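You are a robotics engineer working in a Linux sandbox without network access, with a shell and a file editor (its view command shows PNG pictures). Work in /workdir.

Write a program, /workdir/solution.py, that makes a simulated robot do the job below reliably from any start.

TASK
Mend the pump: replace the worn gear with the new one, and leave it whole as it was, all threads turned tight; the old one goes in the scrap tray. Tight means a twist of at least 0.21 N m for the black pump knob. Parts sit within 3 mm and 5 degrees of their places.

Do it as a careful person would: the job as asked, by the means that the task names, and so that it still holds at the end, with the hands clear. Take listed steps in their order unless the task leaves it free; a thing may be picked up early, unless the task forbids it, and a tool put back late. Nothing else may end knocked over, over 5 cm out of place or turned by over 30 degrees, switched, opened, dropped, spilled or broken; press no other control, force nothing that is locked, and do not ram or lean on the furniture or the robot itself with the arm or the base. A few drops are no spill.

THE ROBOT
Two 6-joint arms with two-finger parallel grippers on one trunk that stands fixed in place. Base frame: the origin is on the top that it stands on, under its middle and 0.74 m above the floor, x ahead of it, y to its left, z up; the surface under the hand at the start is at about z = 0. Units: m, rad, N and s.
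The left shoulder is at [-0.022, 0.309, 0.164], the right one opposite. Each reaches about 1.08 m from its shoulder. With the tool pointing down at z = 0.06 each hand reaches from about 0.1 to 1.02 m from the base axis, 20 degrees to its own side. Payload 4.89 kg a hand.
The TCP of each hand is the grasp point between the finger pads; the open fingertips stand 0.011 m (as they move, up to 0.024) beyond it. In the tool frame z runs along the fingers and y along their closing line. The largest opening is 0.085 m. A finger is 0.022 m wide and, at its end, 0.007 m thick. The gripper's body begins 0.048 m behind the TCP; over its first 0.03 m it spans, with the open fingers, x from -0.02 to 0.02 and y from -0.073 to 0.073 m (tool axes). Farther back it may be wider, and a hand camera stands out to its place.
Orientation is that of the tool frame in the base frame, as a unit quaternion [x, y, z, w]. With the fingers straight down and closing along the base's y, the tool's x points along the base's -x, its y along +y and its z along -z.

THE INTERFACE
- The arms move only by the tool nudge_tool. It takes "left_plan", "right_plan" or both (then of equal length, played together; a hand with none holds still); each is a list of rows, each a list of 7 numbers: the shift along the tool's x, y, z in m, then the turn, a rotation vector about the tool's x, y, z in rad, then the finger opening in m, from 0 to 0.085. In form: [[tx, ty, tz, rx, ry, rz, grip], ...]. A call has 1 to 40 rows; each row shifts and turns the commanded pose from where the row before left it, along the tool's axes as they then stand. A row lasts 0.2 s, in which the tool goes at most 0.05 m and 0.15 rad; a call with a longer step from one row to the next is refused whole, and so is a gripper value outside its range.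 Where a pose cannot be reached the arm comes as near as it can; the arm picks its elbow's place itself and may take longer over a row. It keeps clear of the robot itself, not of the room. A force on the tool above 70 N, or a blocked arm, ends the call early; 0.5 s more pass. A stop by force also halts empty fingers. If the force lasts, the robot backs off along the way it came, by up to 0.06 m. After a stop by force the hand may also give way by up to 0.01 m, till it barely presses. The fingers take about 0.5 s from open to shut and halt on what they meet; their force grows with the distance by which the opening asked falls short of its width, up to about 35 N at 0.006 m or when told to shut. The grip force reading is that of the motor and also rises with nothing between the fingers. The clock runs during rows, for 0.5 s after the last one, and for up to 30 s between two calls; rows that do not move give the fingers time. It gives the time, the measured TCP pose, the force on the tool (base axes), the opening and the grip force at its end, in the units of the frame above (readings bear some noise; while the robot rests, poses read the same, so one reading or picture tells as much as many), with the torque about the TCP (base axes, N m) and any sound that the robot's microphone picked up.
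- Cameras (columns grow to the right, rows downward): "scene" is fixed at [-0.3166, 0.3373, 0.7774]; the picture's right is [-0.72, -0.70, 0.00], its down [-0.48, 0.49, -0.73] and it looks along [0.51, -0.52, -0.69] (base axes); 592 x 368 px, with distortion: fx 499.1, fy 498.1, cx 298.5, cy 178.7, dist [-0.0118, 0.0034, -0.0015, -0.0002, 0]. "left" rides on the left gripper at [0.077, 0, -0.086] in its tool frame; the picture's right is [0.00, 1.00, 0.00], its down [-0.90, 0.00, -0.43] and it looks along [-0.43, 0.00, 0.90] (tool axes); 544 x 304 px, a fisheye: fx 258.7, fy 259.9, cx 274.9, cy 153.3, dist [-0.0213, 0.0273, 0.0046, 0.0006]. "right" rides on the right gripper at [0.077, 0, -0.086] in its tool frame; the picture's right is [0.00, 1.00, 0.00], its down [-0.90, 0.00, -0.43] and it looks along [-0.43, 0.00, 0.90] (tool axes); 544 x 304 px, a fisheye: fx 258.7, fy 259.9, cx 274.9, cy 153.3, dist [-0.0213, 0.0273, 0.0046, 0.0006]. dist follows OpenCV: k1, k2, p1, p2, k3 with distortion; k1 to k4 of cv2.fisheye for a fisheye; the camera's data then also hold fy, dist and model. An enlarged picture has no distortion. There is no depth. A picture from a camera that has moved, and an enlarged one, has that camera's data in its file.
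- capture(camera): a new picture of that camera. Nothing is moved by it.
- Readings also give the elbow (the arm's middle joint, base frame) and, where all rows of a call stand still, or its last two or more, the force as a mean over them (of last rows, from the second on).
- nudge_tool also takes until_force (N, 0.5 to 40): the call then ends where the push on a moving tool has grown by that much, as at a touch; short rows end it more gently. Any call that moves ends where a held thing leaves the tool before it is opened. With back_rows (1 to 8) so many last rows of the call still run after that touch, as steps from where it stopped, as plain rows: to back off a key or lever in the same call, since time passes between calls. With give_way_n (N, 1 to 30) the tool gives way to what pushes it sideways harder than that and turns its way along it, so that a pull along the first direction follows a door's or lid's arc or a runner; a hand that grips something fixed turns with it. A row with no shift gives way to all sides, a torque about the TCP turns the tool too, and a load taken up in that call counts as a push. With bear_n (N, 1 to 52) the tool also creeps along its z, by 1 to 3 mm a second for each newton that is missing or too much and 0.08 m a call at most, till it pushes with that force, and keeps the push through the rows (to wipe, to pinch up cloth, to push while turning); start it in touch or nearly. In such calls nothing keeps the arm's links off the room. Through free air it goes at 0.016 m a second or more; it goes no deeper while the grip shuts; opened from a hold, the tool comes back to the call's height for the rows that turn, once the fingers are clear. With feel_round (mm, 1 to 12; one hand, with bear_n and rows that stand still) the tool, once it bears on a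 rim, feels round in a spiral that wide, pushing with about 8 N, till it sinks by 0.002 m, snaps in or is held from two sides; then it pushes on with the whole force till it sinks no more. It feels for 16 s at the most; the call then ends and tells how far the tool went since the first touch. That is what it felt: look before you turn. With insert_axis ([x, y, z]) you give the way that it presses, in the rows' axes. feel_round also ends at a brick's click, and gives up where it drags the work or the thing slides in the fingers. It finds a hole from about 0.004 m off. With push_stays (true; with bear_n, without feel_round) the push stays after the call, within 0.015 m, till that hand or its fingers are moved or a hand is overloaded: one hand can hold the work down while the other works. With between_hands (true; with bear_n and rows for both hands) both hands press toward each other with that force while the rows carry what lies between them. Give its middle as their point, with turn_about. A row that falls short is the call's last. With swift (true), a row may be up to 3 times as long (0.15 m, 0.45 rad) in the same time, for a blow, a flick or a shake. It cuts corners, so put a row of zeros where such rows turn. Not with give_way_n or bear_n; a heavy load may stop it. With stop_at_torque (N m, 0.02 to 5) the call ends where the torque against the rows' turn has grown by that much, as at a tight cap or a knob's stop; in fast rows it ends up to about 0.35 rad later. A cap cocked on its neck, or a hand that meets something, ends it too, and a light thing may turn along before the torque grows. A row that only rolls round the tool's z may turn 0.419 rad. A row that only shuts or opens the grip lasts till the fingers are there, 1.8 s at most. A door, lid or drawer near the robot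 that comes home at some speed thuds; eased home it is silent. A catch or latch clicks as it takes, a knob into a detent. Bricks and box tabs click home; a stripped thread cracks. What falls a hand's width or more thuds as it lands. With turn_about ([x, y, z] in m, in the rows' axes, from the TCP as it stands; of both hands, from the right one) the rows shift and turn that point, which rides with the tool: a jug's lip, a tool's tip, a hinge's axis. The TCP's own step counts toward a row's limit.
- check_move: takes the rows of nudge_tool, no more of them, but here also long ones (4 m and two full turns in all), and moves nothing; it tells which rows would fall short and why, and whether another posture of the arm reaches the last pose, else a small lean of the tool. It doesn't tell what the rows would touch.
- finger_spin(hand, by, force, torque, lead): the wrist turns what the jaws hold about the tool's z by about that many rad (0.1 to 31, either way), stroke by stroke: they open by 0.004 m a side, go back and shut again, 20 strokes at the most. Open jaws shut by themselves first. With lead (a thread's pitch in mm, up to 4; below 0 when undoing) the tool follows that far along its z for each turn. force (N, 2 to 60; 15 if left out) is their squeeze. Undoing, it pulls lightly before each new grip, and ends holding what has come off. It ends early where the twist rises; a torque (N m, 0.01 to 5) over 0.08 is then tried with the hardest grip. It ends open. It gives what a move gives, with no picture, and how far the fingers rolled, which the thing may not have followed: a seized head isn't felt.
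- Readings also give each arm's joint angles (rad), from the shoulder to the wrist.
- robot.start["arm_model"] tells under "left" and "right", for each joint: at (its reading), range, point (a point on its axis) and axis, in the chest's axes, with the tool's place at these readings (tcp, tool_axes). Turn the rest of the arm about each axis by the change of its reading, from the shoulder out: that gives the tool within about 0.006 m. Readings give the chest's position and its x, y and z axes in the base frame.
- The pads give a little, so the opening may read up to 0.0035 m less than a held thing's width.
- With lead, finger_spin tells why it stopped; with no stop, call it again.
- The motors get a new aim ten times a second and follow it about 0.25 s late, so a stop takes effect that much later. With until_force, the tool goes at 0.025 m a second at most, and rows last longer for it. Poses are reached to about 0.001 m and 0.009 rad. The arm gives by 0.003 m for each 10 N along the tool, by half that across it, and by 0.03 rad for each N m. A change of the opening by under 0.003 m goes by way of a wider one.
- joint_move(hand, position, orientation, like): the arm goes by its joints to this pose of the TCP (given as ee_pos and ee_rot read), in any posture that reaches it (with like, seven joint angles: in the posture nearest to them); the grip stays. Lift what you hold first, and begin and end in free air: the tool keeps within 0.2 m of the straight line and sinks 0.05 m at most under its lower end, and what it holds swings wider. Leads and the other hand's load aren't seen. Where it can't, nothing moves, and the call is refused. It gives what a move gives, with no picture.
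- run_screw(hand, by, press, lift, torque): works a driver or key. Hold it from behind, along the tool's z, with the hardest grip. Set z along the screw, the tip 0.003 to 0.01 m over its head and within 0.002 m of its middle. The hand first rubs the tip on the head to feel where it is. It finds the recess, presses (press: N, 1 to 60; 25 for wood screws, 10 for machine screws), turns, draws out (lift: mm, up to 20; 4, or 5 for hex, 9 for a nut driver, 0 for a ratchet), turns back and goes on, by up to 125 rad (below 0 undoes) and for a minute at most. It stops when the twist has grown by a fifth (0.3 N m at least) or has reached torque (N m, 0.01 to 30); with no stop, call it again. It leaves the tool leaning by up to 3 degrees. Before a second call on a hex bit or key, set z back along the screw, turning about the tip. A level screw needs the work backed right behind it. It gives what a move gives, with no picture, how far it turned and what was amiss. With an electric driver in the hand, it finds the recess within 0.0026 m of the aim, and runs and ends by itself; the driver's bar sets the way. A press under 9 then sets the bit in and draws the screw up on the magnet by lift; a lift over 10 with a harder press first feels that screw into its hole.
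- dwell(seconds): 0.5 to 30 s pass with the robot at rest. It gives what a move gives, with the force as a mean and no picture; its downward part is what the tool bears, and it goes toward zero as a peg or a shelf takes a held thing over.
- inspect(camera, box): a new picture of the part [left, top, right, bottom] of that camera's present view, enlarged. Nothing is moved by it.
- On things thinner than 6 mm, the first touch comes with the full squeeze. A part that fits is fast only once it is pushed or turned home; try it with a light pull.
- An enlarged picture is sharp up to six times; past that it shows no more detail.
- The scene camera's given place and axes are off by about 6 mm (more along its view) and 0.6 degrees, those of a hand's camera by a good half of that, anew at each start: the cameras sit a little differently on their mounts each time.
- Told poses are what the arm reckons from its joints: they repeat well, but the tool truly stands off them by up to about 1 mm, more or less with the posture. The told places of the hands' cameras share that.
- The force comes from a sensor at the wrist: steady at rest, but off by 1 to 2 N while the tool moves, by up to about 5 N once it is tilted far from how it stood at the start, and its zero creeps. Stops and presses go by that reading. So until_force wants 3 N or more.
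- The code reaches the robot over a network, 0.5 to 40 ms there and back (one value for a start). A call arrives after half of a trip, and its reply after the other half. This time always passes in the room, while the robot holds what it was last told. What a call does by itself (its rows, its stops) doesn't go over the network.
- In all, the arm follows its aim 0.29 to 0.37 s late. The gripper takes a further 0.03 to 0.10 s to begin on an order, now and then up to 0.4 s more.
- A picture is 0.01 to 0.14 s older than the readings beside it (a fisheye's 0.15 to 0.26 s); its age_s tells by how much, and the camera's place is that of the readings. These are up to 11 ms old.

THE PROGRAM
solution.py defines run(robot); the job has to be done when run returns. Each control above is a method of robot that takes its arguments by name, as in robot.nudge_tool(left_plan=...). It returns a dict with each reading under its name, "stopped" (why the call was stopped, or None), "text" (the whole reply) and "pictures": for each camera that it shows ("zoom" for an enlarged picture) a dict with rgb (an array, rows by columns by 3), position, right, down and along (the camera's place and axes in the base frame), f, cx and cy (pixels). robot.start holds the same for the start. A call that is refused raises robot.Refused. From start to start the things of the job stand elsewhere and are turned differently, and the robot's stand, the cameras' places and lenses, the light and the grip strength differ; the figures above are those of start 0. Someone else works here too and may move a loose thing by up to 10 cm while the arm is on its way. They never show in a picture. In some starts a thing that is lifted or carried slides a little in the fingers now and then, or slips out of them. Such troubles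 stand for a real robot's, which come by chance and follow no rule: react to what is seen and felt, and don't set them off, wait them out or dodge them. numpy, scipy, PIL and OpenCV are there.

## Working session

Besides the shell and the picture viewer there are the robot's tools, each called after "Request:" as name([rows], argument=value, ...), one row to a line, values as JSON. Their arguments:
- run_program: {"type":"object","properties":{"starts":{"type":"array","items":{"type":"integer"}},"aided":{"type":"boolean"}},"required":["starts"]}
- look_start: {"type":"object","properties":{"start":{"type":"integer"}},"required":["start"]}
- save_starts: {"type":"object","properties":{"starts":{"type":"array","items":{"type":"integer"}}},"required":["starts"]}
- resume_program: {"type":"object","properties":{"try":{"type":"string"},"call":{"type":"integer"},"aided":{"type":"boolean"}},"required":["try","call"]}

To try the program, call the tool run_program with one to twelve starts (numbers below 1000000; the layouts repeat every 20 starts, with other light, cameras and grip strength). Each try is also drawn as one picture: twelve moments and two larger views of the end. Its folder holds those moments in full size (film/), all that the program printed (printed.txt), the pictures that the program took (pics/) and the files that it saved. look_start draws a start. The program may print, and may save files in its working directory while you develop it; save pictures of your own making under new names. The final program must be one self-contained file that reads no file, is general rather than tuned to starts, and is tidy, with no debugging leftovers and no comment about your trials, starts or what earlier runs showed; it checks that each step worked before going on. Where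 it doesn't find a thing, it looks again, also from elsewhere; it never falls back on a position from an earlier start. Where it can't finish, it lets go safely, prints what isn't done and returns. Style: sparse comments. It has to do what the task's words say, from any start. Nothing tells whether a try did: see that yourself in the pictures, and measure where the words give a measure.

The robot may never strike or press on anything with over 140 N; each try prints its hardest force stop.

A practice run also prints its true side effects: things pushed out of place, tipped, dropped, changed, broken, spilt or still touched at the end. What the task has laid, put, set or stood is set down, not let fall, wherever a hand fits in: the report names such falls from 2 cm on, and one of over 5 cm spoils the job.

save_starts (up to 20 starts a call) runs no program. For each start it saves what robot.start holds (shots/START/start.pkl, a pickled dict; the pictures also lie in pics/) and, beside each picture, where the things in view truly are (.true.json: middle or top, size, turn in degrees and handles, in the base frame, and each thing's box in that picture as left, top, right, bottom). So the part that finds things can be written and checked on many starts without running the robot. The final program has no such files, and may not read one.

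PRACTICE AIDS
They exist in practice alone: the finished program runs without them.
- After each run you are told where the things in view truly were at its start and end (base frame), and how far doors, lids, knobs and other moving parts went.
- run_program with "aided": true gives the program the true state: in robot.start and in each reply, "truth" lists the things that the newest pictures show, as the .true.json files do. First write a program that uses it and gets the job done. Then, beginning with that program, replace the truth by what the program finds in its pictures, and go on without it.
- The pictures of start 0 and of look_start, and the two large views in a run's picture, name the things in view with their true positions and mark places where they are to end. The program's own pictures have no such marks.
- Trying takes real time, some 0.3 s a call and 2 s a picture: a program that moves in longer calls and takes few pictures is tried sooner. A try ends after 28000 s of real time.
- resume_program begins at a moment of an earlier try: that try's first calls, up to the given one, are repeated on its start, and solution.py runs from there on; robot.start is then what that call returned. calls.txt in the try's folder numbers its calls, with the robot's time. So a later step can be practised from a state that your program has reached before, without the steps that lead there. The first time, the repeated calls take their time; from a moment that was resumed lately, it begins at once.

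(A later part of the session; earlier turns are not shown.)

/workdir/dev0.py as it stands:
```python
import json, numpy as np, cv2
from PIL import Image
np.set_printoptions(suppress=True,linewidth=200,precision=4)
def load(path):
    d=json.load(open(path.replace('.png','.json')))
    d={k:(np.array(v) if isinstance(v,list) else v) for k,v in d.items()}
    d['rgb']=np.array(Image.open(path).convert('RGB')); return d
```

```bash
cd /workdir && python mont.py /tmp/a.png 3 0.8 runs/010_start7/pics/087_zoom.png runs/010_start7/pics/094_right.png runs/010_start7/pics/144_zoom.png runs/010_start7/pics/152_zoom.png runs/010_start7/pics/162_zoom.png runs/010_start7/pics/169_right.png; cat mont.py; cat dev1.py; cat mock.py
```

```text
import sys
from PIL import Image, ImageDraw
def mont(files, out, cols=3, scale=1.0, label=True):
    ims=[Image.open(f).convert('RGB') for f in files]
    ims=[im.resize((int(im.width*scale),int(im.height*scale)),Image.LANCZOS) for im in ims]
    w=max(i.width for i in ims); h=max(i.height for i in ims)
    rows=(len(ims)+cols-1)//cols
    M=Image.new('RGB',(w*cols,h*rows))
    for i,im in enumerate(ims):
        if label: ImageDraw.Draw(im).text((3,3),files[i].split('runs/')[-1].replace('/pics',''),fill=(255,255,0))
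        M.paste(im,((i%cols)*w,(i//cols)*h))
    M.save(out)
if __name__=='__main__':
    mont(sys.argv[4:],sys.argv[1],int(sys.argv[2]),float(sys.argv[3]))
from dev0 import *
exec(open('/workdir/src/a_head.py').read()+open('/workdir/src/b_vision.py').read())
def draw(view,shape,pose,scale=1,im=None):
    im=cv2.resize(view.rgb,None,fx=scale,fy=scale,interpolation=cv2.INTER_CUBIC) if im is None else im
    e=Edges(view,shape.look(view.rgb),shape,pose,0.0004)
    for p,q,w in zip(view.project(apply(pose,e.X)),e.uv,e.weight):
        cv2.circle(im,tuple(int(v) for v in np.round(((p+.5)*scale-.5))),1,(255,0,0) if w>0.25 else (255,255,0),-1)
    return im
def grid(ims,cols,out='/tmp/a.png'):
    h=max(i.shape[0] for i in ims); w=max(i.shape[1] for i in ims); rows=-(-len(ims)//cols)
    M=np.zeros((rows*h,cols*w,3),np.uint8)
    for k,i in enumerate(ims): M[k//cols*h:k//cols*h+i.shape[0],k%cols*w:k%cols*w+i.shape[1]]=i
    Image.fromarray(M).save(out)
FL=np.diag([-1.,1,-1,1])
_c=np.eye(4); _a=np.radians(25.5); _c[:3,:3]=np.c_[[0,1,0],[-np.cos(_a),0,-np.sin(_a)],[-np.sin(_a),0,np.cos(_a)]]; _c[:3,3]=[0.077,0,-0.086]
def hand_of(v): return v.told@inv(_c)@FL
def fmt(T): return '%s rot %s'%((pos(T)*1000).round(2),np.degrees(Rot.from_matrix(T[:3,:3]).as_euler('ZYX'))[::-1].round(2))
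exec(open('/workdir/src/b2_scene.py').read())
def V(path,mount=np.zeros(6),gap=0.085):
    v=View(load(path),mount,None,gap); v.hand=hand_of(v); return v
import sys,pickle,glob,os,time
from dev0 import *
s=int(sys.argv[1])
exec(open('solution.py').read().replace("open('log.txt', 'w')","open('/tmp/log.txt','w')"))
class R:
    class Refused(Exception): pass
    def __init__(r):
        r.start=pickle.load(open(f'shots/{s}/start.pkl','rb')); r.T={}; r.gap={}; r.t=0; r.pull=0; r.n=0
        for a in('left','right'):
            T=frame(r.start[a+'_ee_pos']); T[:3,:3]=Rot.from_quat(r.start[a+'_ee_rot']).as_matrix(); r.T[a]=T; r.gap[a]=0.085
    def reply(r,stopped=None,fz=0,tw=0):
        d=dict(stopped=stopped,time=r.t,text='')
        for a,T in r.T.items():
            H=T@np.diag([-1.,1,-1,1]); arm=[x for x in JOB.arms if x.side==a][0]; m=np.mean(arm.yaw_range(H)); y=m+wrap(yaw_of(H)-m)
            d.update({a+'_ee_pos':pos(T),a+'_ee_rot':Rot.from_matrix(T[:3,:3]).as_quat(),a+'_finger_gap':r.gap[a],a+'_joint angles':[y*arm.sign,0,0,0,0,0,0],a+'_contact_force':[0,0,fz],a+'_torque':[0,0,tw]})
        return d
    def nudge_tool(r,**k):
        a='left' if 'left_plan' in k else 'right'; st=None; fz=tw=0; w=who(3)+who(5)
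        for row in k[a+'_plan']:
            assert np.linalg.norm(row[:3])<=0.05 and (np.linalg.norm(row[3:6])<=0.15 or (abs(row[5])<=0.419 and not any(row[3:5]))),row
            r.T[a]=moved(r.T[a],np.array(row[:6])); r.t+=0.2
            if row[6]>0: r.gap[a]=row[6]
            elif r.gap[a] not in(0.032,0.0125,0.056): r.gap[a]=max(x for x in(0.032,0.0125,0.056) if x<r.gap[a]-0.009)
        r.t+=0.5
        if 'until_force' in k and('set_down' in w or 'seat' in w): st='touch'; r.T[a]=shifted(r.T[a],0.006*UP)
        if 'on_thread' in w: r.pull+=1; fz=-6*(r.pull%8>0)
        if 'stop_at_torque' in k: r.n+=1; st='torque' if r.n%8==0 else None
        elif 'fit_knob' in w and 'regrip' not in w: tw=0.5
        return r.reply(st,fz,tw)
    def check_move(r,**k):
        a='left' if 'left_plan' in k else 'right'; T=r.T[a]; ok=True
        for row in k[a+'_plan']:
            for i in range(1,6):
                W=apply(moved(T,np.array(row[:6])*i/5),-0.242*UP); ok&=min(apart(W,[.06,y]) for y in(.42,-.42))>0.232
            T=moved(T,np.array(row[:6]))
        return dict(text='ok' if ok else 'short')
    def capture(r,camera): return dict(pictures={camera:load(sorted(f for f in glob.glob(f'runs/009_start{s}/pics/*_{camera}.png') if '000_' not in f)[0])})
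    def inspect(r,camera,box): return dict(pictures={'zoom':load('runs/008_start1/pics/141_zoom.png')})
match=lambda v,sh,near,reach:(0.9,frame(near,[yaw_of(t.pose) for t in JOB.things if t.shape is sh][0] if sh is COVER else 0))
refine=lambda v,sh,pose,*a:(0.9,pose)
calibrate=lambda v,sh,poses:(np.zeros(6),[moved(JOB.pump.pose,[e*STUD_OUT,0,COVER_Z,0,0,0]) for e in(-1,1)],[1])
Job.redness_round=lambda *a:1
_v=Arm.view
def view(a,p):
    v=_v(a,p); _c=np.eye(4); _a=np.radians(25.5); _c[:3,:3]=np.c_[[0,1,0],[-np.cos(_a),0,-np.sin(_a)],[-np.sin(_a),0,np.cos(_a)]]; _c[:3,3]=[0.077,0,-0.086]; v.hand=v.told@inv(_c)@np.diag([-1.,1,-1,1]); return v
Arm.view=view
_i=Job.__init__
def init(j,r):
    global JOB; JOB=j; _i(j,r)
Job.__init__=init
_sd=Bench.set_down
def sd(b,arm,*a):
    p=arm.load; ok=_sd(b,arm,*a); print('  ',arm.side,p.shape.name,ok,F(p.pose),'hand %.0f %.0f'%(np.degrees(yaw_of(arm.aim)),np.degrees(tilt_of(arm.aim)))); return ok
Bench.set_down=sd
run(R())
```

View /tmp/a.png

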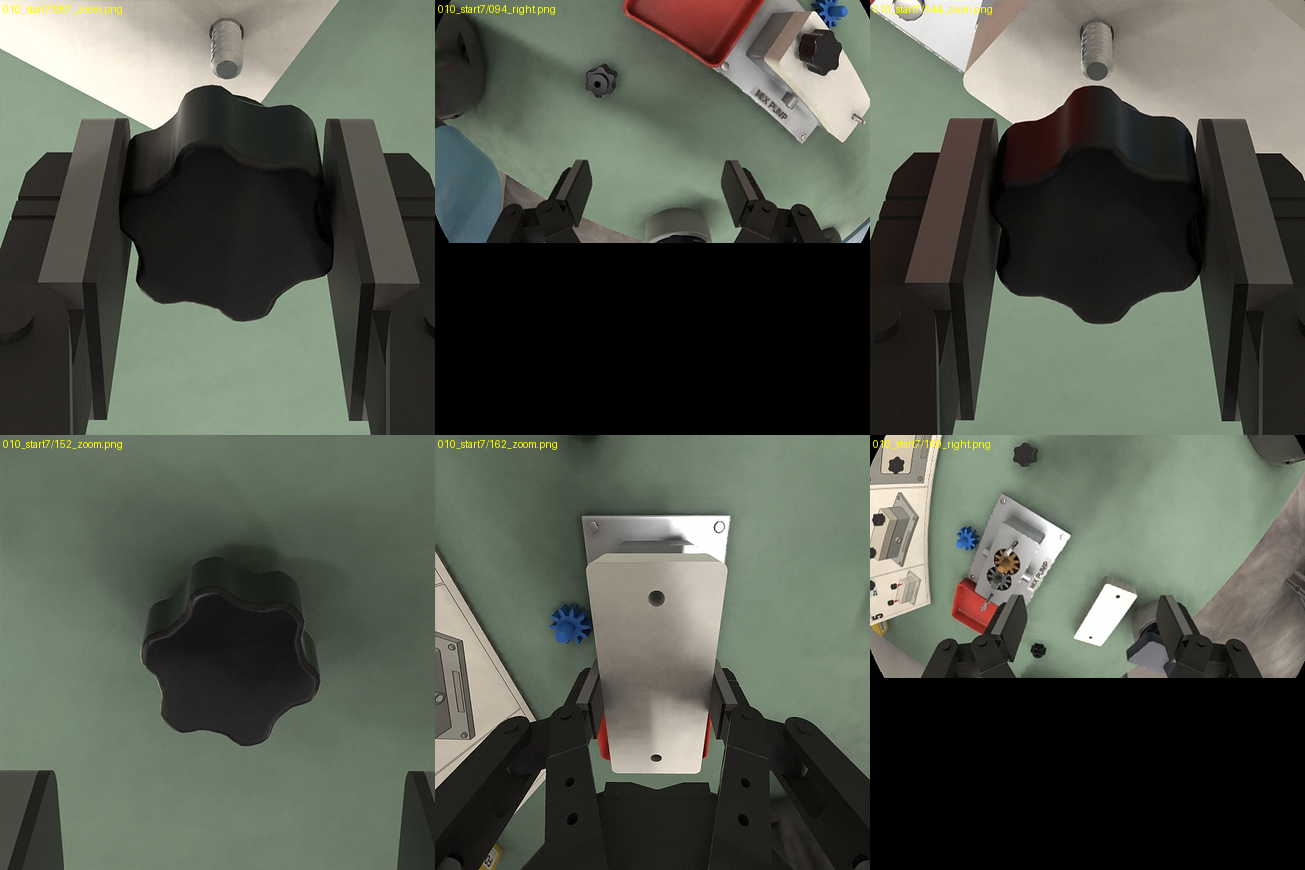

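```bash
cd /workdir && for s in 0 1 7 14; do echo == $s; grep -h "refine look_at_load" runs/010_start$s/log.txt | awk '{k=$3; if(!(k in b) || $0 ~ /./ && 0){}; print}' | sed 's/refine look_at_load<//' | awk '{n=$2; if(n!=last){print; last=n}}' | cut -c1-120; done; grep -n "seat" runs/010_start0/log.txt | grep -v refine | cut -c1-250
```

```text
== 0
    set_aside<remove_knob #67 knob 0.26 [  0.9   0.1 -27.4] y0.2 t0.0
    set_aside<remove_knob #114 knob 0.45 [  0.4   0.3 -30.7] y6.6 t0.7
    set_aside<remove_cover #134 cover 0.89 [ -0.6   0.8 -22.2] y-0.3 t0.9
    scrap_gear<<module> #152 worn gear 0.98 [ -0.7   0.3 -40.7] y-18.3 t0.2
    fetch<fit #167 new gear 1.00 [  9.3   0.2 -44.2] y54.9 t17.9
    set_aside<fetch #168 new gear 1.00 [  9.4   0.2 -44.3] y55.0 t18.3
    fetch<fit #183 new gear 1.00 [ -0.3  -0.  -40.8] y166.0 t0.8
    seat<fit #186 new gear 0.98 [  0.4   0.4 -41. ] y166.0 t2.3
    fetch<fit #203 cover 0.97 [ -0.7   0.6 -23.7] y-0.0 t0.2
    seat<fit #206 cover 0.89 [ -0.9   0.4 -23.5] y0.1 t0.3
    fetch<fit #220 knob 0.94 [  0.7  -0.2 -29.4] y3.5 t0.5
    seat<fit #223 knob 1.00 [  1.1   0.4 -29.3] y3.8 t0.9
    fetch<fit #288 knob 0.94 [  1.9   0.3 -28.6] y-95.8 t1.6
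    seat<fit #291 knob 0.93 [  2.6   0.4 -28.6] y-96.0 t2.4
== 1
    set_aside<remove_knob #67 knob 0.51 [ -0.1   0.6 -29.9] y7.1 t0.5
    set_aside<remove_knob #115 knob 1.00 [  0.7   0.6 -30.7] y1.7 t0.1
== 7
    set_aside<remove_knob #67 knob 0.31 [ -0.2   0.2 -29.7] y3.9 t1.2
    set_aside<remove_knob #115 knob 1.00 [  0.4  -0.2 -29.8] y2.5 t0.3
    set_aside<remove_cover #131 cover 0.65 [ -0.9  -0.1 -23.5] y0.1 t0.4
    scrap_gear<<module> #149 worn gear 1.00 [ -0.5   0.1 -41.7] y-18.2 t0.3
    fetch<fit #164 new gear 1.00 [ -0.3   0.6 -41.1] y75.5 t0.2
    seat<fit #167 new gear 0.98 [ -0.7  -0.1 -45.4] y77.9 t0.5
    fetch<fit #232 cover 1.00 [  3.   -0.1 -24.8] y-0.1 t17.2
    set_aside<fetch #233 cover 1.00 [  3.   -0.1 -24.8] y-0.1 t17.1
    fetch<fit #248 cover 0.97 [ -0.6  -0.2 -23.7] y-0.1 t0.2
    seat<fit #251 cover 0.86 [ -0.3   0.  -23.7] y-0.1 t0.2
== 14
    set_aside<remove_knob #67 knob 1.00 [  1.    0.3 -30.7] y-5.6 t0.9
    set_aside<remove_knob #115 knob 0.95 [  1.3   0.5 -31.6] y-10.2 t1.4
    set_aside<remove_cover #130 cover 0.95 [ -1.1  -0.1 -24.3] y-0.0 t0.2
    scrap_gear<<module> #148 worn gear 0.98 [  0.   -0.  -41.5] y-18.0 t0.3
    set_aside<scrap_gear #149 worn gear 0.98 [ -0.   -0.  -41.4] y-18.0 t0.4
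    fetch<fit #196 new gear 1.00 [ -0.3  -0.1 -41.9] y130.8 t1.0
    seat<fit #199 new gear 0.98 [ -0.8  -0.4 -42.4] y130.7 t1.2
    fetch<fit #216 cover 1.00 [ -1.8   0.1 -22.6] y-0.1 t0.1
    seat<fit #219 cover 0.96 [ -1.7  -0.1 -28.1] y-0.1 t0.4
    fetch<fit #233 knob 1.00 [  0.4  -0.3 -29.4] y176.0 t0.6
    seat<fit #236 knob 0.98 [  0.8   0.1 -29.3] y176.1 t1.0
    fetch<fit #304 knob 0.96 [  0.2  -0.3 -29.2] y132.9 t1.5
    seat<fit #307 knob 0.99 [ -1.    0.1 -27.6] y134.6 t2.1
189:#185 t357 r go<reach<seat | [ 229.8 -136.3  154.8] y86.0 t0.2 u1.50 gap12.0 f[ 0.5  0.5 -0.4] tw0.00  
193:#187 t359 r go<seat<fit | [ 229.1 -136.8   98.6] y85.9 t0.4 u1.50 gap12.0 f[0.4 0.2 0. ] tw0.03  
194:#188 t360 r go<seat<fit | [ 230.2 -137.    91.2] y86.0 t0.3 u1.50 gap12.0 f[ 0.5  0.7 -0.3] tw0.03  
195:#189 t362 r feel<seat<fit | [ 230.3 -136.7   71.6] y85.9 t0.3 u1.50 gap12.0 f[0.7 0.6 0.4] tw0.02 stopped in row 6 (right hand): TOUCH; 's line, as far along as the tool got 
212:#205 t388 r go<reach<seat | [ 230.1 -119.1  154.5] y90.0 t0.0 u1.57 gap56.0 f[ 0.8  1.  -2.9] tw0.05  
216:#207 t389 r go<seat<fit | [ 230.4 -118.9  120.4] y90.0 t0.0 u1.57 gap56.0 f[ 0.5  0.7 -2. ] tw0.02  
217:#208 t390 r go<seat<fit | [ 230.5 -119.   112.5] y90.0 t0.0 u1.57 gap56.0 f[ 0.4  0.8 -2.3] tw0.04  
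218:#209 t393 r feel<seat<fit | [ 230.6 -118.6   70.8] y90.0 t0.0 u1.57 gap56.0 f[ 0.5  0.4 -1.9] tw0.05 stopped in row 10 (right hand): TOUCH; 's line, as far along as the tool got 
232:#222 t417 r go<reach<seat | [ 229.6 -170.9  154.9] y-168.5 t0.1 u3.34 gap31.6 f[ 0.3  0.7 -0.4] tw0.00  
236:#224 t418 r go<seat<fit | [ 230.6 -170.4  126.5] y-168.5 t0.1 u3.34 gap31.6 f[0.1 0.3 0. ] tw0.01  
237:#225 t420 r go<seat<fit | [ 230.3 -170.5  117.8] y-168.1 t0.3 u3.35 gap31.6 f[ 0.4  0.5 -0.1] tw0.02  
238:#226 t421 r feel<seat<fit | [ 230.  -170.8  104.9] y-168.1 t0.2 u3.35 gap31.6 f[-0.4  0.5  0.9] tw0.02 stopped in row 4 (right hand): TOUCH; 's line, as far along as the tool got 
303:#290 t558 r go<reach<seat | [232.1 -67.5 154.4] y-153.4 t0.2 u3.61 gap31.2 f[ 0.3 -0.1 -0. ] tw0.03  
307:#292 t560 r go<seat<fit | [232.3 -67.3 126.1] y-153.4 t0.2 u3.61 gap31.2 f[ 0.2  0.6 -0.1] tw0.01  
308:#293 t561 r go<seat<fit | [232.5 -67.5 117.6] y-153.4 t0.2 u3.61 gap31.2 f[ 0.7  0.4 -0.2] tw0.02  
309:#294 t562 r feel<seat<fit | [231.9 -68.2 111.9] y-153.4 t0.3 u3.61 gap31.2 f[-1.1 -1.5 -0.8] tw0.01 stopped in row 3 (right hand): TOUCH; 's line, as far along as the tool got 
310:#295 t581 r seat<fit<fit_knob | [231.3 -68.7 103. ] y-151.6 t0.8 u3.64 gap31.2 f[-0.4  0.3  6. ] tw0.03  {'the right tool went since the first touch': [-0.0001, -0.0003, -0.0014]}
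```

```bash
cd /workdir && grep -n "fit_knob" runs/010_start0/log.txt | sed -n 1,75p | cut -c1-210; nproc; python -c "import mujoco" ; cat e6.py
```

```text
239:#227 t422 r regrip_knob<fit_knob<<module> | [ 230.7 -170.   104.9] y-162.4 t0.3 u3.45 gap44.4 f[ 0.6  0.2 -0.1] tw0.01  
240:#228 t424 r go<regrip_knob<fit_knob | [ 230.  -170.8  105.6] y-162.4 t0.3 u3.45 gap44.4 f[ 0.3  0.2 -0.4] tw0.02  
241:#229 t426 r set_grip<regrip_knob<fit_knob | [ 230.1 -171.1  105.7] y-162.4 t0.3 u3.45 gap31.6 f[ 0.5 -0.5  0.1] tw0.03  
242:#230 t429 r fit_knob<<module><_run_code | [ 230.  -171.1  104.9] y-138.8 t0.3 u-2.42 gap31.6 f[-1.4 -0.8  6.1] tw0.04  
243:#231 t430 r fit_knob<<module><_run_code | [ 230.  -171.1  104.9] y-138.8 t0.3 u-2.42 gap31.6 f[-0.5 -0.4  3.3] tw0.03  
244:#232 t433 r on_thread<fit_knob<<module> | [ 230.  -171.1  104.9] y-138.8 t0.3 u-2.42 gap31.6 f[ 0.9  0.7 -0.6] tw0.06  
245:#233 t438 r regrip_knob<fit_knob<<module> | [ 229.8 -170.9  105.5] y-162.6 t0.3 u3.44 gap44.4 f[0.7 0.3 0.1] tw0.02  
246:#234 t439 r go<regrip_knob<fit_knob | [ 229.7 -171.2  104.4] y-162.6 t0.3 u3.44 gap44.4 f[ 0.7  0.3 -0. ] tw0.03  
247:#235 t441 r set_grip<regrip_knob<fit_knob | [ 229.8 -171.3  104.6] y-162.2 t0.3 u3.45 gap31.2 f[0.4 0.2 0.1] tw-0.01  
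248:#236 t445 r fit_knob<<module><_run_code | [ 230.  -171.2  103.7] y-138.9 t0.0 u-2.42 gap31.2 f[-1.   0.3  6. ] tw0.07  
249:#237 t446 r fit_knob<<module><_run_code | [ 230.  -171.3  103.7] y-139.0 t0.0 u-2.43 gap31.2 f[-0.2  0.6  3.4] tw0.08  
250:#238 t448 r on_thread<fit_knob<<module> | [ 230.  -171.3  103.7] y-138.8 t0.0 u-2.42 gap31.2 f[ 1.   1.1 -0.7] tw-0.01  
251:#239 t452 r regrip_knob<fit_knob<<module> | [ 229.3 -171.2  106.4] y-162.3 t0.1 u3.45 gap44.0 f[ 0.4  0.  -0.3] tw0.03  
252:#240 t455 r go<regrip_knob<fit_knob | [ 229.6 -171.3  105.1] y-162.4 t0.1 u3.45 gap44.0 f[ 0.6  0.6 -0. ] tw0.03  
253:#241 t456 r set_grip<regrip_knob<fit_knob | [ 229.5 -171.3  105.3] y-162.4 t0.2 u3.45 gap30.4 f[0.6 0.6 0.4] tw0.03  
254:#242 t460 r fit_knob<<module><_run_code | [ 229.7 -171.4  104.3] y-138.5 t0.2 u-2.42 gap30.4 f[-1.2  0.5  5.6] tw0.05  
255:#243 t461 r fit_knob<<module><_run_code | [ 229.7 -171.4  104.3] y-138.5 t0.2 u-2.42 gap30.4 f[-0.4  0.7  3.5] tw0.05  
256:#244 t464 r on_thread<fit_knob<<module> | [ 229.7 -171.4  104.3] y-138.5 t0.2 u-2.42 gap30.4 f[ 0.9  1.1 -0.6] tw0.01  
257:#245 t468 r regrip_knob<fit_knob<<module> | [ 229.6 -171.   105.2] y-162.4 t0.1 u3.45 gap44.8 f[ 0.7  0.2 -0.1] tw0.02  
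258:#246 t470 r go<regrip_knob<fit_knob | [ 229.6 -171.2  104.3] y-162.5 t0.2 u3.45 gap44.8 f[0.8 0.7 0.1] tw0.03  
259:#247 t471 r set_grip<regrip_knob<fit_knob | [ 229.7 -171.3  104.4] y-162.4 t0.2 u3.45 gap31.2 f[0.8 0.4 0.4] tw0.03  
260:#248 t475 r fit_knob<<module><_run_code | [ 229.6 -171.3  103.5] y-138.9 t0.0 u-2.42 gap31.2 f[-0.1  0.6  3.2] tw0.05  
261:#249 t476 r fit_knob<<module><_run_code | [ 229.6 -171.3  103.5] y-138.9 t0.0 u-2.42 gap31.2 f[-0.2  0.6  3.3] tw0.05  
262:#250 t479 r on_thread<fit_knob<<module> | [ 229.6 -171.3  103.5] y-138.7 t0.0 u-2.42 gap31.2 f[ 0.9  0.9 -0.6] tw-0.02  
263:#251 t484 r regrip_knob<fit_knob<<module> | [ 230.  -170.9  104.7] y-162.5 t0.2 u3.45 gap44.0 f[0.  0.1 0. ] tw0.02  
264:#252 t485 r go<regrip_knob<fit_knob | [ 230.  -170.9  104.8] y-162.5 t0.2 u3.45 gap44.0 f[ 0.1  0.3 -0.1] tw0.01  
265:#253 t487 r set_grip<regrip_knob<fit_knob | [ 230.2 -171.1  104.9] y-162.5 t0.3 u3.45 gap31.6 f[0.3 0.  0.1] tw0.02  
266:#254 t491 r fit_knob<<module><_run_code | [ 229.9 -171.2  104.3] y-138.8 t0.2 u-2.42 gap31.6 f[-0.5 -1.1  6.3] tw0.02  
267:#255 t492 r fit_knob<<module><_run_code | [ 229.9 -171.2  104.3] y-139.0 t0.1 u-2.43 gap31.6 f[-0.3 -0.3  3.8] tw0.03  
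268:#256 t493 r on_thread<fit_knob<<module> | [ 229.8 -171.2  104.3] y-138.7 t0.1 u-2.42 gap31.6 f[ 0.8  1.  -0.1] tw0.02  
269:#257 t497 r regrip_knob<fit_knob<<module> | [ 230.2 -170.7  105.1] y-162.3 t0.2 u3.45 gap44.4 f[-0.1  0.8  0.1] tw0.00  
270:#258 t499 r go<regrip_knob<fit_knob | [ 230.1 -170.7  105.1] y-162.5 t0.2 u3.45 gap44.4 f[0.2 0.5 0. ] tw-0.01  
271:#259 t500 r set_grip<regrip_knob<fit_knob | [ 230.2 -170.8  104.3] y-162.5 t0.3 u3.45 gap31.6 f[0.3 0.7 0.6] tw0.02  
272:#260 t509 r fit_knob<<module><_run_code | [ 230.3 -171.   103.5] y-130.4 t0.0 u-2.28 gap31.6 f[0.3 0.7 0.4] tw0.04  
273:#261 t510 r fit_knob<<module><_run_code | [ 230.3 -171.   103.5] y-138.9 t0.0 u-2.42 gap31.6 f[1. 1. 0.] tw0.05  
274:#262 t512 r fit_knob<<module><_run_code | [ 230.2 -170.9  103.5] y-138.8 t0.2 u-2.42 gap31.6 f[ 1.5  1.9 -0.9] tw0.05  
275:#263 t513 r on_thread<fit_knob<<module> | [ 230.2 -170.9  103.5] y-138.8 t0.2 u-2.42 gap31.6 f[ 2.1  2.8 -7.1] tw0.00  
276:#264 t519 r regrip_knob<fit_knob<<module> | [ 230.  -170.8  106.4] y-162.8 t0.1 u3.44 gap44.4 f[ 0.3  0.1 -0.5] tw0.03  
277:#265 t520 r go<regrip_knob<fit_knob | [ 230.  -170.8  104.5] y-162.8 t0.1 u3.44 gap44.4 f[ 0.2  0.3 -0. ] tw0.02  
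278:#266 t522 r set_grip<regrip_knob<fit_knob | [ 230.  -170.9  104.7] y-162.8 t0.1 u3.44 gap31.2 f[0.4 0.  0.3] tw-0.01  
279:#267 t526 r fit_knob<<module><_run_code | [ 230.5 -170.7  104.3] y53.1 t0.2 u0.93 gap31.2 f[ 0.2 -0.1  1.4] tw-0.09 stopped in row 19 (right hand): the torque grew by the amount asked; the commanded pose is
280:#268 t528 r fit_knob<<module><_run_code | [ 230.5 -170.7  104.3] y50.7 t0.2 u0.88 gap31.2 f[ 0.7 -0.1  0.5] tw0.12  
281:#269 t529 r fit_knob<<module><_run_code | [ 230.5 -170.7  104.3] y47.8 t0.2 u0.83 gap31.2 f[ 0.6 -0.2  0.3] tw0.08  
282:#270 t530 r fit_knob<<module><_run_code | [ 230.5 -170.7  104.3] y45.2 t0.2 u0.79 gap31.2 f[0.3 0.6 0.4] tw0.21  
283:#271 t531 r fit_knob<<module><_run_code | [ 230.5 -170.7  104.3] y42.2 t0.2 u0.74 gap31.2 f[ 0.7 -0.1  0.4] tw-0.05  
284:#272 t533 r fit_knob<<module><_run_code | [ 230.5 -170.8  104.3] y39.3 t0.2 u0.69 gap31.2 f[0.6 0.  0.4] tw0.31  
285:#273 t534 r fit_knob<<module><_run_code | [ 230.5 -170.8  104.3] y36.5 t0.1 u0.64 gap31.2 f[0.5 0.1 0.8] tw0.18  
286:#274 t535 r fit_knob<<module><_run_code | [ 230.4 -170.7  104.2] y33.7 t0.2 u0.59 gap31.2 f[0.3 0.1 0.5] tw-0.06  
287:#275 t536 r fit_knob<<module><_run_code | [ 230.5 -170.8  104.1] y31.0 t0.2 u0.54 gap31.2 f[0.7 0.1 0.5] tw0.47  
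288:#276 t537 r set_grip<release<fit_knob | [ 230.5 -170.8  104.1] y30.5 t0.2 u0.53 gap46.0 f[ 0.4  0.4 -0.1] tw0.01  
289:#277 t539 r go<release<fit_knob | [ 230.2 -170.9  164.2] y30.5 t0.2 u0.53 gap46.0 f[0.1 0.  0.1] tw0.02  
310:#295 t581 r seat<fit<fit_knob | [231.3 -68.7 103. ] y-151.6 t0.8 u3.64 gap31.2 f[-0.4  0.3  6. ] tw0.03  {'the right tool went since the first touch': [-0.0001, -0.0003, -0.0014]}
311:#296 t582 r regrip_knob<fit_knob<<module> | [232.6 -73.1  98.4] y-147.7 t0.2 u3.70 gap44.0 f[0.5 0.4 0.3] tw0.04  
312:#297 t584 r go<regrip_knob<fit_knob | [231.7 -74.1 101.8] y-147.8 t0.2 u3.70 gap44.0 f[ 0.3  0.5 -0.3] tw0.00  
313:#298 t585 r set_grip<regrip_knob<fit_knob | [229.4 -69.8 102.7] y-147.6 t0.9 u3.71 gap30.4 f[-6.4 15.6  1. ] tw0.04  
314:#299 t589 r fit_knob<<module><_run_code | [230.  -69.7 101.2] y-123.7 t0.7 u-2.16 gap30.4 f[-9.3 18.8  3.1] tw0.06  
315:#300 t590 r fit_knob<<module><_run_code | [230.  -69.8 101.2] y-123.8 t0.7 u-2.16 gap30.4 f[-7.5 19.3 -0.1] tw0.01  
316:#301 t592 r on_thread<fit_knob<<module> | [230.  -69.8 101.1] y-123.8 t0.9 u-2.16 gap30.4 f[-6.5 19.6  0.2] tw0.02  
317:#302 t596 r regrip_knob<fit_knob<<module> | [231.8 -74.5 102.1] y-147.8 t0.4 u3.70 gap44.4 f[0.3 0.5 0.4] tw0.02  
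318:#303 t598 r go<regrip_knob<fit_knob | [229.5 -70.4 104.2] y-147.8 t0.3 u3.70 gap44.4 f[ 0.4  0.3 -0.4] tw0.01  
319:#304 t599 r set_grip<regrip_knob<fit_knob | [229.3 -69.8 104.5] y-147.8 t0.6 u3.70 gap31.2 f[-1.   2.1  0.4] tw0.02  
320:#305 t602 r fit_knob<<module><_run_code | [229.7 -70.1 103.4] y-124.1 t0.3 u-2.17 gap30.8 f[-2.3 -0.3  6. ] tw0.05  
321:#306 t603 r fit_knob<<module><_run_code | [229.6 -70.1 103.5] y-124.1 t0.3 u-2.17 gap30.8 f[-0.7 -0.3  2.9] tw0.01  
322:#307 t606 r on_thread<fit_knob<<module> | [229.6 -70.1 103.5] y-124.1 t0.3 u-2.17 gap30.8 f[ 0.6  0.8 -0.7] tw-0.02  
323:#308 t611 r regrip_knob<fit_knob<<module> | [229.5 -69.8 104.3] y-148.0 t0.4 u3.70 gap44.0 f[0.4 0.4 0.1] tw0.02  
324:#309 t612 r go<regrip_knob<fit_knob | [230.3 -68.9 104.6] y-148.0 t0.4 u3.70 gap44.0 f[-0.   0.4 -0.1] tw0.01  
325:#310 t613 r set_grip<regrip_knob<fit_knob | [230.4 -68.9 104.8] y-148.0 t0.3 u3.70 gap31.2 f[0.2 0.2 0.4] tw0.02  
326:#311 t617 r fit_knob<<module><_run_code | [230.4 -68.8 103.6] y-124.1 t0.1 u-2.17 gap31.2 f[-0.5 -0.8  6.2] tw0.05  
327:#312 t618 r fit_knob<<module><_run_code | [230.4 -68.8 103.6] y-124.2 t0.2 u-2.17 gap31.2 f[ 0.2 -0.5  3.6] tw0.03  
328:#313 t620 r on_thread<fit_knob<<module> | [230.4 -68.9 103.6] y-123.9 t0.5 u-2.16 gap31.2 f[ 1.3  0.2 -0.7] tw0.03  
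329:#314 t625 r regrip_knob<fit_knob<<module> | [230.5 -68.6 105. ] y-148.0 t0.2 u3.70 gap44.4 f[ 0.2  0.  -0.1] tw0.02  
330:#315 t627 r go<regrip_knob<fit_knob | [229.8 -69.3 103.9] y-148.0 t0.2 u3.70 gap44.4 f[ 0.1  0.2 -0. ] tw0.02  
331:#316 t628 r set_grip<regrip_knob<fit_knob | [229.8 -69.3 104.1] y-148.0 t0.1 u3.70 gap31.6 f[0.1 0.4 0. ] tw0.03  
332:#317 t632 r fit_knob<<module><_run_code | [230.  -69.4 103.1] y-124.2 t0.1 u-2.17 gap31.6 f[-0.6  0.2  3.9] tw0.04  
333:#318 t633 r fit_knob<<module><_run_code | [230.  -69.4 103.1] y-124.2 t0.1 u-2.17 gap31.6 f[-0.8  0.1  3.6] tw0.04  
2
def work(j):
    j.survey(); arm=j.main; robot=arm.robot
    def tr(k):
        r=robot.inspect(camera=arm.side,box=[200,100,340,240])
        return [(t['yaw'],t['centre'][2]) for t in r['truth'] if t['name']=='black pump knob' and apart(t['centre'],pos(k.home))<0.01]
    def reads(n=5):
        out=[]
        for i in range(n):
            arm.play(arm.still(1)); out.append(arm.twist)
        return out
    def start(k):
        arm.opening=0.044; g=frame(pos(k.home)+0.029*UP,np.mean(arm.yaw_range(k.home))+1.5); j.travel(arm,backed(g,0.045)); arm.go(g); print('free',reads(),tr(k)); arm.set_grip(0); print('grip',arm.gap,arm.reply['right_grip_force'])
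    k=j.knobs[1]; start(k)
    arm.play(arm.roll(0.8,0,0.1)+arm.still(1)); print('undone',tr(k))
    for tq in(0.2,0.3,0.4):
        a=arm.unwound(arm.pose); arm.play(arm.roll(-1.2,0,0.05),stop_at_torque=tq); print('stop',tq,'%.2f'%(a-arm.unwound(arm.pose)),arm.twist,bool(arm.stopped),reads(3),tr(k))
    arm.play(arm.roll(1.5,0,0.1)+arm.still(1)); print('undone',tr(k))
    for tq in(0.25,0.4):
        r=robot.finger_spin(hand=arm.side,by=3.0,torque=tq,lead=1.0); arm.read(r); arm.aim=arm.pose.copy(); arm.opening=0.044; print('spin',tq,r['time'],r['stopped'],{a:b for a,b in r.items() if a not in('text','truth','stopped','pictures') and not a.startswith(('left','right','chest'))},tr(k)); L(r['text'])
    arm.go(backed(arm.aim,0.05))
    k=j.knobs[0]; start(k)
    arm.play(arm.roll(0.3,0,0.1)+arm.still(1)); a0=arm.unwound(arm.pose)-0.3
    for i in range(22):
        arm.play(arm.roll(-0.1,0,0.05)+arm.still(1)); txt=arm.reply['text']; x=[arm.twist]+reads(3)
        print('%.2f'%(a0-arm.unwound(arm.pose)),x,tr(k) if i%2 else '','CRACK' if 'crack' in txt else '')
        if 'crack' in txt: break
    arm.set_grip(0.044); j.todo=[]
Job.work=work
```

```bash
cd /workdir && cat dev0.py; cat > /tmp/c.py <<'E'
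from dev1 import *
import glob
for s in (0,1,7,14):
    print(s)
    for f in sorted(glob.glob(f'runs/010_start{s}/pics/*.png'))[:26]:
        if 'scene' in f or 'left' in f: continue
        rgb=load(f)['rgb'].astype(float); c=np.log(rgb+8); g=c[...,1]-.5*(c[...,0]+c[...,2])
        m=g>0.12
        print('  ',f[-13:],rgb.shape[:2],'%.2f'%m.mean(),np.median(rgb[m],0) if m.any() else '', '%.2f'%np.median(g[m]) if m.any() else '', rgb.mean().round())
E
PYTHONPATH=. python /tmp/c.py 2>&1 | head -70; cat runs/010_start7/pics/152_zoom.json
```

```text
import json, numpy as np, cv2
from PIL import Image
np.set_printoptions(suppress=True,linewidth=200,precision=4)
def load(path):
    d=json.load(open(path.replace('.png','.json')))
    d={k:(np.array(v) if isinstance(v,list) else v) for k,v in d.items()}
    d['rgb']=np.array(Image.open(path).convert('RGB')); return d
Traceback (most recent call last):
  File "/tmp/c.py", line 1, in <module>
    from dev1 import *
  File "/workdir/dev1.py", line 1, in <module>
    from dev0 import *
  File "/workdir/dev0.py", line 1, in <module>
    import json, numpy as np, cv2
ModuleNotFoundError: No module named 'cv2'
{"position": [0.3888, -0.0699, 0.1764], "right": [0.6493, -0.7605, -0.0017], "down": [-0.689, -0.5892, 0.4219], "along": [-0.3219, -0.2728, -0.9066], "f": 1258.2, "cx": 276.5, "cy": 242.5, "age_s": 0.187}
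```

```bash
cd /workdir && PYTHONPATH=.:$PYTHONPATH python /tmp/c.py 2>&1 | head -80; cat runs/010_start7/pics/019_zoom.json
```

```text
0
   000_right.png (304, 544) 0.27 [102. 115.  98.] 0.13 107.0
   007_right.png (304, 544) 0.27 [108. 121. 103.] 0.13 107.0
   /019_zoom.png (544, 544) 0.16 [75. 84. 71.] 0.13 114.0
   /023_zoom.png (544, 544) 0.25 [ 99. 111.  94.] 0.13 108.0
   /026_zoom.png (544, 544) 0.30 [108. 122. 104.] 0.13 108.0
   /030_zoom.png (544, 544) 0.31 [111. 125. 107.] 0.13 102.0
   /087_zoom.png (544, 544) 0.27 [120. 135. 115.] 0.13 84.0
   /094_zoom.png (544, 544) 0.38 [65. 72. 60.] 0.13 65.0
   /143_zoom.png (544, 544) 0.20 [108. 122. 103.] 0.13 74.0
   /155_zoom.png (544, 544) 0.39 [68. 76. 64.] 0.13 66.0
   /165_zoom.png (544, 544) 0.22 [112. 127. 108.] 0.13 87.0
   /172_zoom.png (544, 544) 0.50 [ 88. 100.  85.] 0.13 88.0
   /175_zoom.png (544, 544) 0.00 [29. 20.  7.] 0.14 104.0
   /185_zoom.png (544, 544) 0.01 [ 97. 110.  93.] 0.13 73.0
   192_right.png (304, 544) 0.40 [ 98. 110.  92.] 0.13 90.0
   /195_zoom.png (544, 544) 0.32 [85. 95. 81.] 0.13 88.0
   /201_zoom.png (544, 544) 0.36 [ 97. 109.  92.] 0.13 74.0
   /202_zoom.png (544, 544) 0.36 [ 92. 103.  87.] 0.13 70.0
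   /209_zoom.png (544, 544) 0.16 [62. 69. 58.] 0.13 67.0
   /212_zoom.png (544, 544) 0.28 [57. 64. 53.] 0.13 61.0
   /219_zoom.png (544, 544) 0.25 [86. 96. 82.] 0.13 69.0
   /222_zoom.png (544, 544) 0.14 [100. 113.  96.] 0.13 86.0
   /230_zoom.png (544, 544) 0.00 [ 5. 21. 41.] 0.13 105.0
1
   000_right.png (304, 544) 0.19 [108. 124. 103.] 0.15 123.0
   007_right.png (304, 544) 0.40 [115. 132. 110.] 0.15 111.0
   /019_zoom.png (544, 544) 0.48 [65. 74. 61.] 0.15 99.0
   /023_zoom.png (544, 544) 0.53 [ 93. 105.  87.] 0.15 106.0
   /026_zoom.png (544, 544) 0.53 [ 94. 108.  89.] 0.15 99.0
   /030_zoom.png (544, 544) 0.62 [ 87. 100.  83.] 0.15 89.0
   /087_zoom.png (544, 544) 0.34 [114. 132. 109.] 0.15 71.0
   /094_zoom.png (544, 544) 0.79 [85. 95. 79.] 0.14 71.0
   /144_zoom.png (544, 544) 0.28 [117. 135. 112.] 0.15 73.0
   /152_zoom.png (544, 544) 0.78 [76. 86. 71.] 0.14 70.0
   164_right.png (304, 544) 0.43 [100. 115.  95.] 0.15 110.0
   /168_zoom.png (544, 544) 0.00   163.0
   /171_zoom.png (544, 544) 0.00   153.0
   /174_zoom.png (544, 544) 0.00   190.0
   /177_zoom.png (544, 544) 0.00   193.0
   /180_zoom.png (544, 544) 0.00   146.0
   /183_zoom.png (544, 544) 0.00   143.0
7
   000_right.png (304, 544) 0.30 [125. 145. 122.] 0.15 145.0
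   007_right.png (304, 544) 0.49 [136. 156. 132.] 0.14 130.0
   /019_zoom.png (544, 544) 0.41 [ 93. 106.  91.] 0.14 132.0
   /023_zoom.png (544, 544) 0.63 [108. 125. 106.] 0.14 126.0
   /026_zoom.png (544, 544) 0.43 [103. 119. 100.] 0.15 114.0
   /030_zoom.png (544, 544) 0.62 [102. 117.  99.] 0.14 101.0
   /087_zoom.png (544, 544) 0.32 [139. 161. 136.] 0.14 97.0
   094_right.png (304, 544) 0.54 [110. 127. 107.] 0.14 101.0
   /144_zoom.png (544, 544) 0.23 [129. 149. 126.] 0.15 87.0
   /152_zoom.png (544, 544) 0.83 [101. 115.  98.] 0.14 91.0
   /162_zoom.png (544, 544) 0.47 [108. 123. 105.] 0.15 95.0
   169_right.png (304, 544) 0.52 [133. 153. 129.] 0.15 128.0
   /172_zoom.png (544, 544) 0.00 [34. 23.  9.] 0.14 113.0
   /181_zoom.png (544, 544) 0.00 [26. 19.  8.] 0.13 97.0
   188_right.png (304, 544) 0.38 [108. 124. 105.] 0.14 111.0
   /191_zoom.png (544, 544) 0.53 [76. 87. 73.] 0.14 90.0
   /198_zoom.png (544, 544) 0.53 [ 93. 107.  90.] 0.14 85.0
   /201_zoom.png (544, 544) 0.11 [133. 152. 130.] 0.14 107.0
   /209_zoom.png (544, 544) 0.00 [ 6. 24. 45.] 0.16 121.0
   /213_zoom.png (544, 544) 0.64 [124. 143. 121.] 0.14 119.0
   216_right.png (304, 544) 0.48 [132. 153. 129.] 0.14 129.0
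   /262_zoom.png (544, 544) 0.55 [ 90. 104.  88.] 0.14 92.0
14
   000_right.png (304, 544) 0.22 [126. 149. 132.] 0.13 132.0
   007_right.png (304, 544) 0.20 [126. 149. 132.] 0.13 138.0
   /019_zoom.png (544, 544) 0.32 [77. 91. 81.] 0.13 126.0
   /023_zoom.png (544, 544) 0.45 [ 96. 114. 101.] 0.13 116.0
   /026_zoom.png (544, 544) 0.42 [ 94. 112.  98.] 0.14 110.0
   /030_zoom.png (544, 544) 0.47 [109. 129. 114.] 0.13 111.0
   /087_zoom.png (544, 544) 0.20 [128. 150. 134.] 0.13 79.0
   /095_zoom.png (544, 544) 0.58 [ 92. 109.  96.] 0.13 90.0
   /144_zoom.png (544, 544) 0.14 [112. 133. 118.] 0.13 81.0
   /151_zoom.png (544, 544) 0.61 [ 97. 114. 102.] 0.13 89.0
   /161_zoom.png (544, 544) 0.27 [ 91. 107.  96.] 0.13 93.0
   /168_zoom.png (544, 544) 0.51 [107. 128. 113.] 0.14 106.0
   /171_zoom.png (544, 544) 0.00 [29. 23. 13.] 0.13 112.0
   /181_zoom.png (544, 544) 0.01 [29.5 30.  20. ] 0.13 85.0
{"position": [0.2376, 0.0286, 0.3559], "right": [0.0012, 1.0, 0.0042], "down": [0.9033, -0.003, 0.4289], "along": [0.4289, 0.0033, -0.9033], "f": 867.7, "cx": 273.3, "cy": 543.6, "age_s": 0.18}
```

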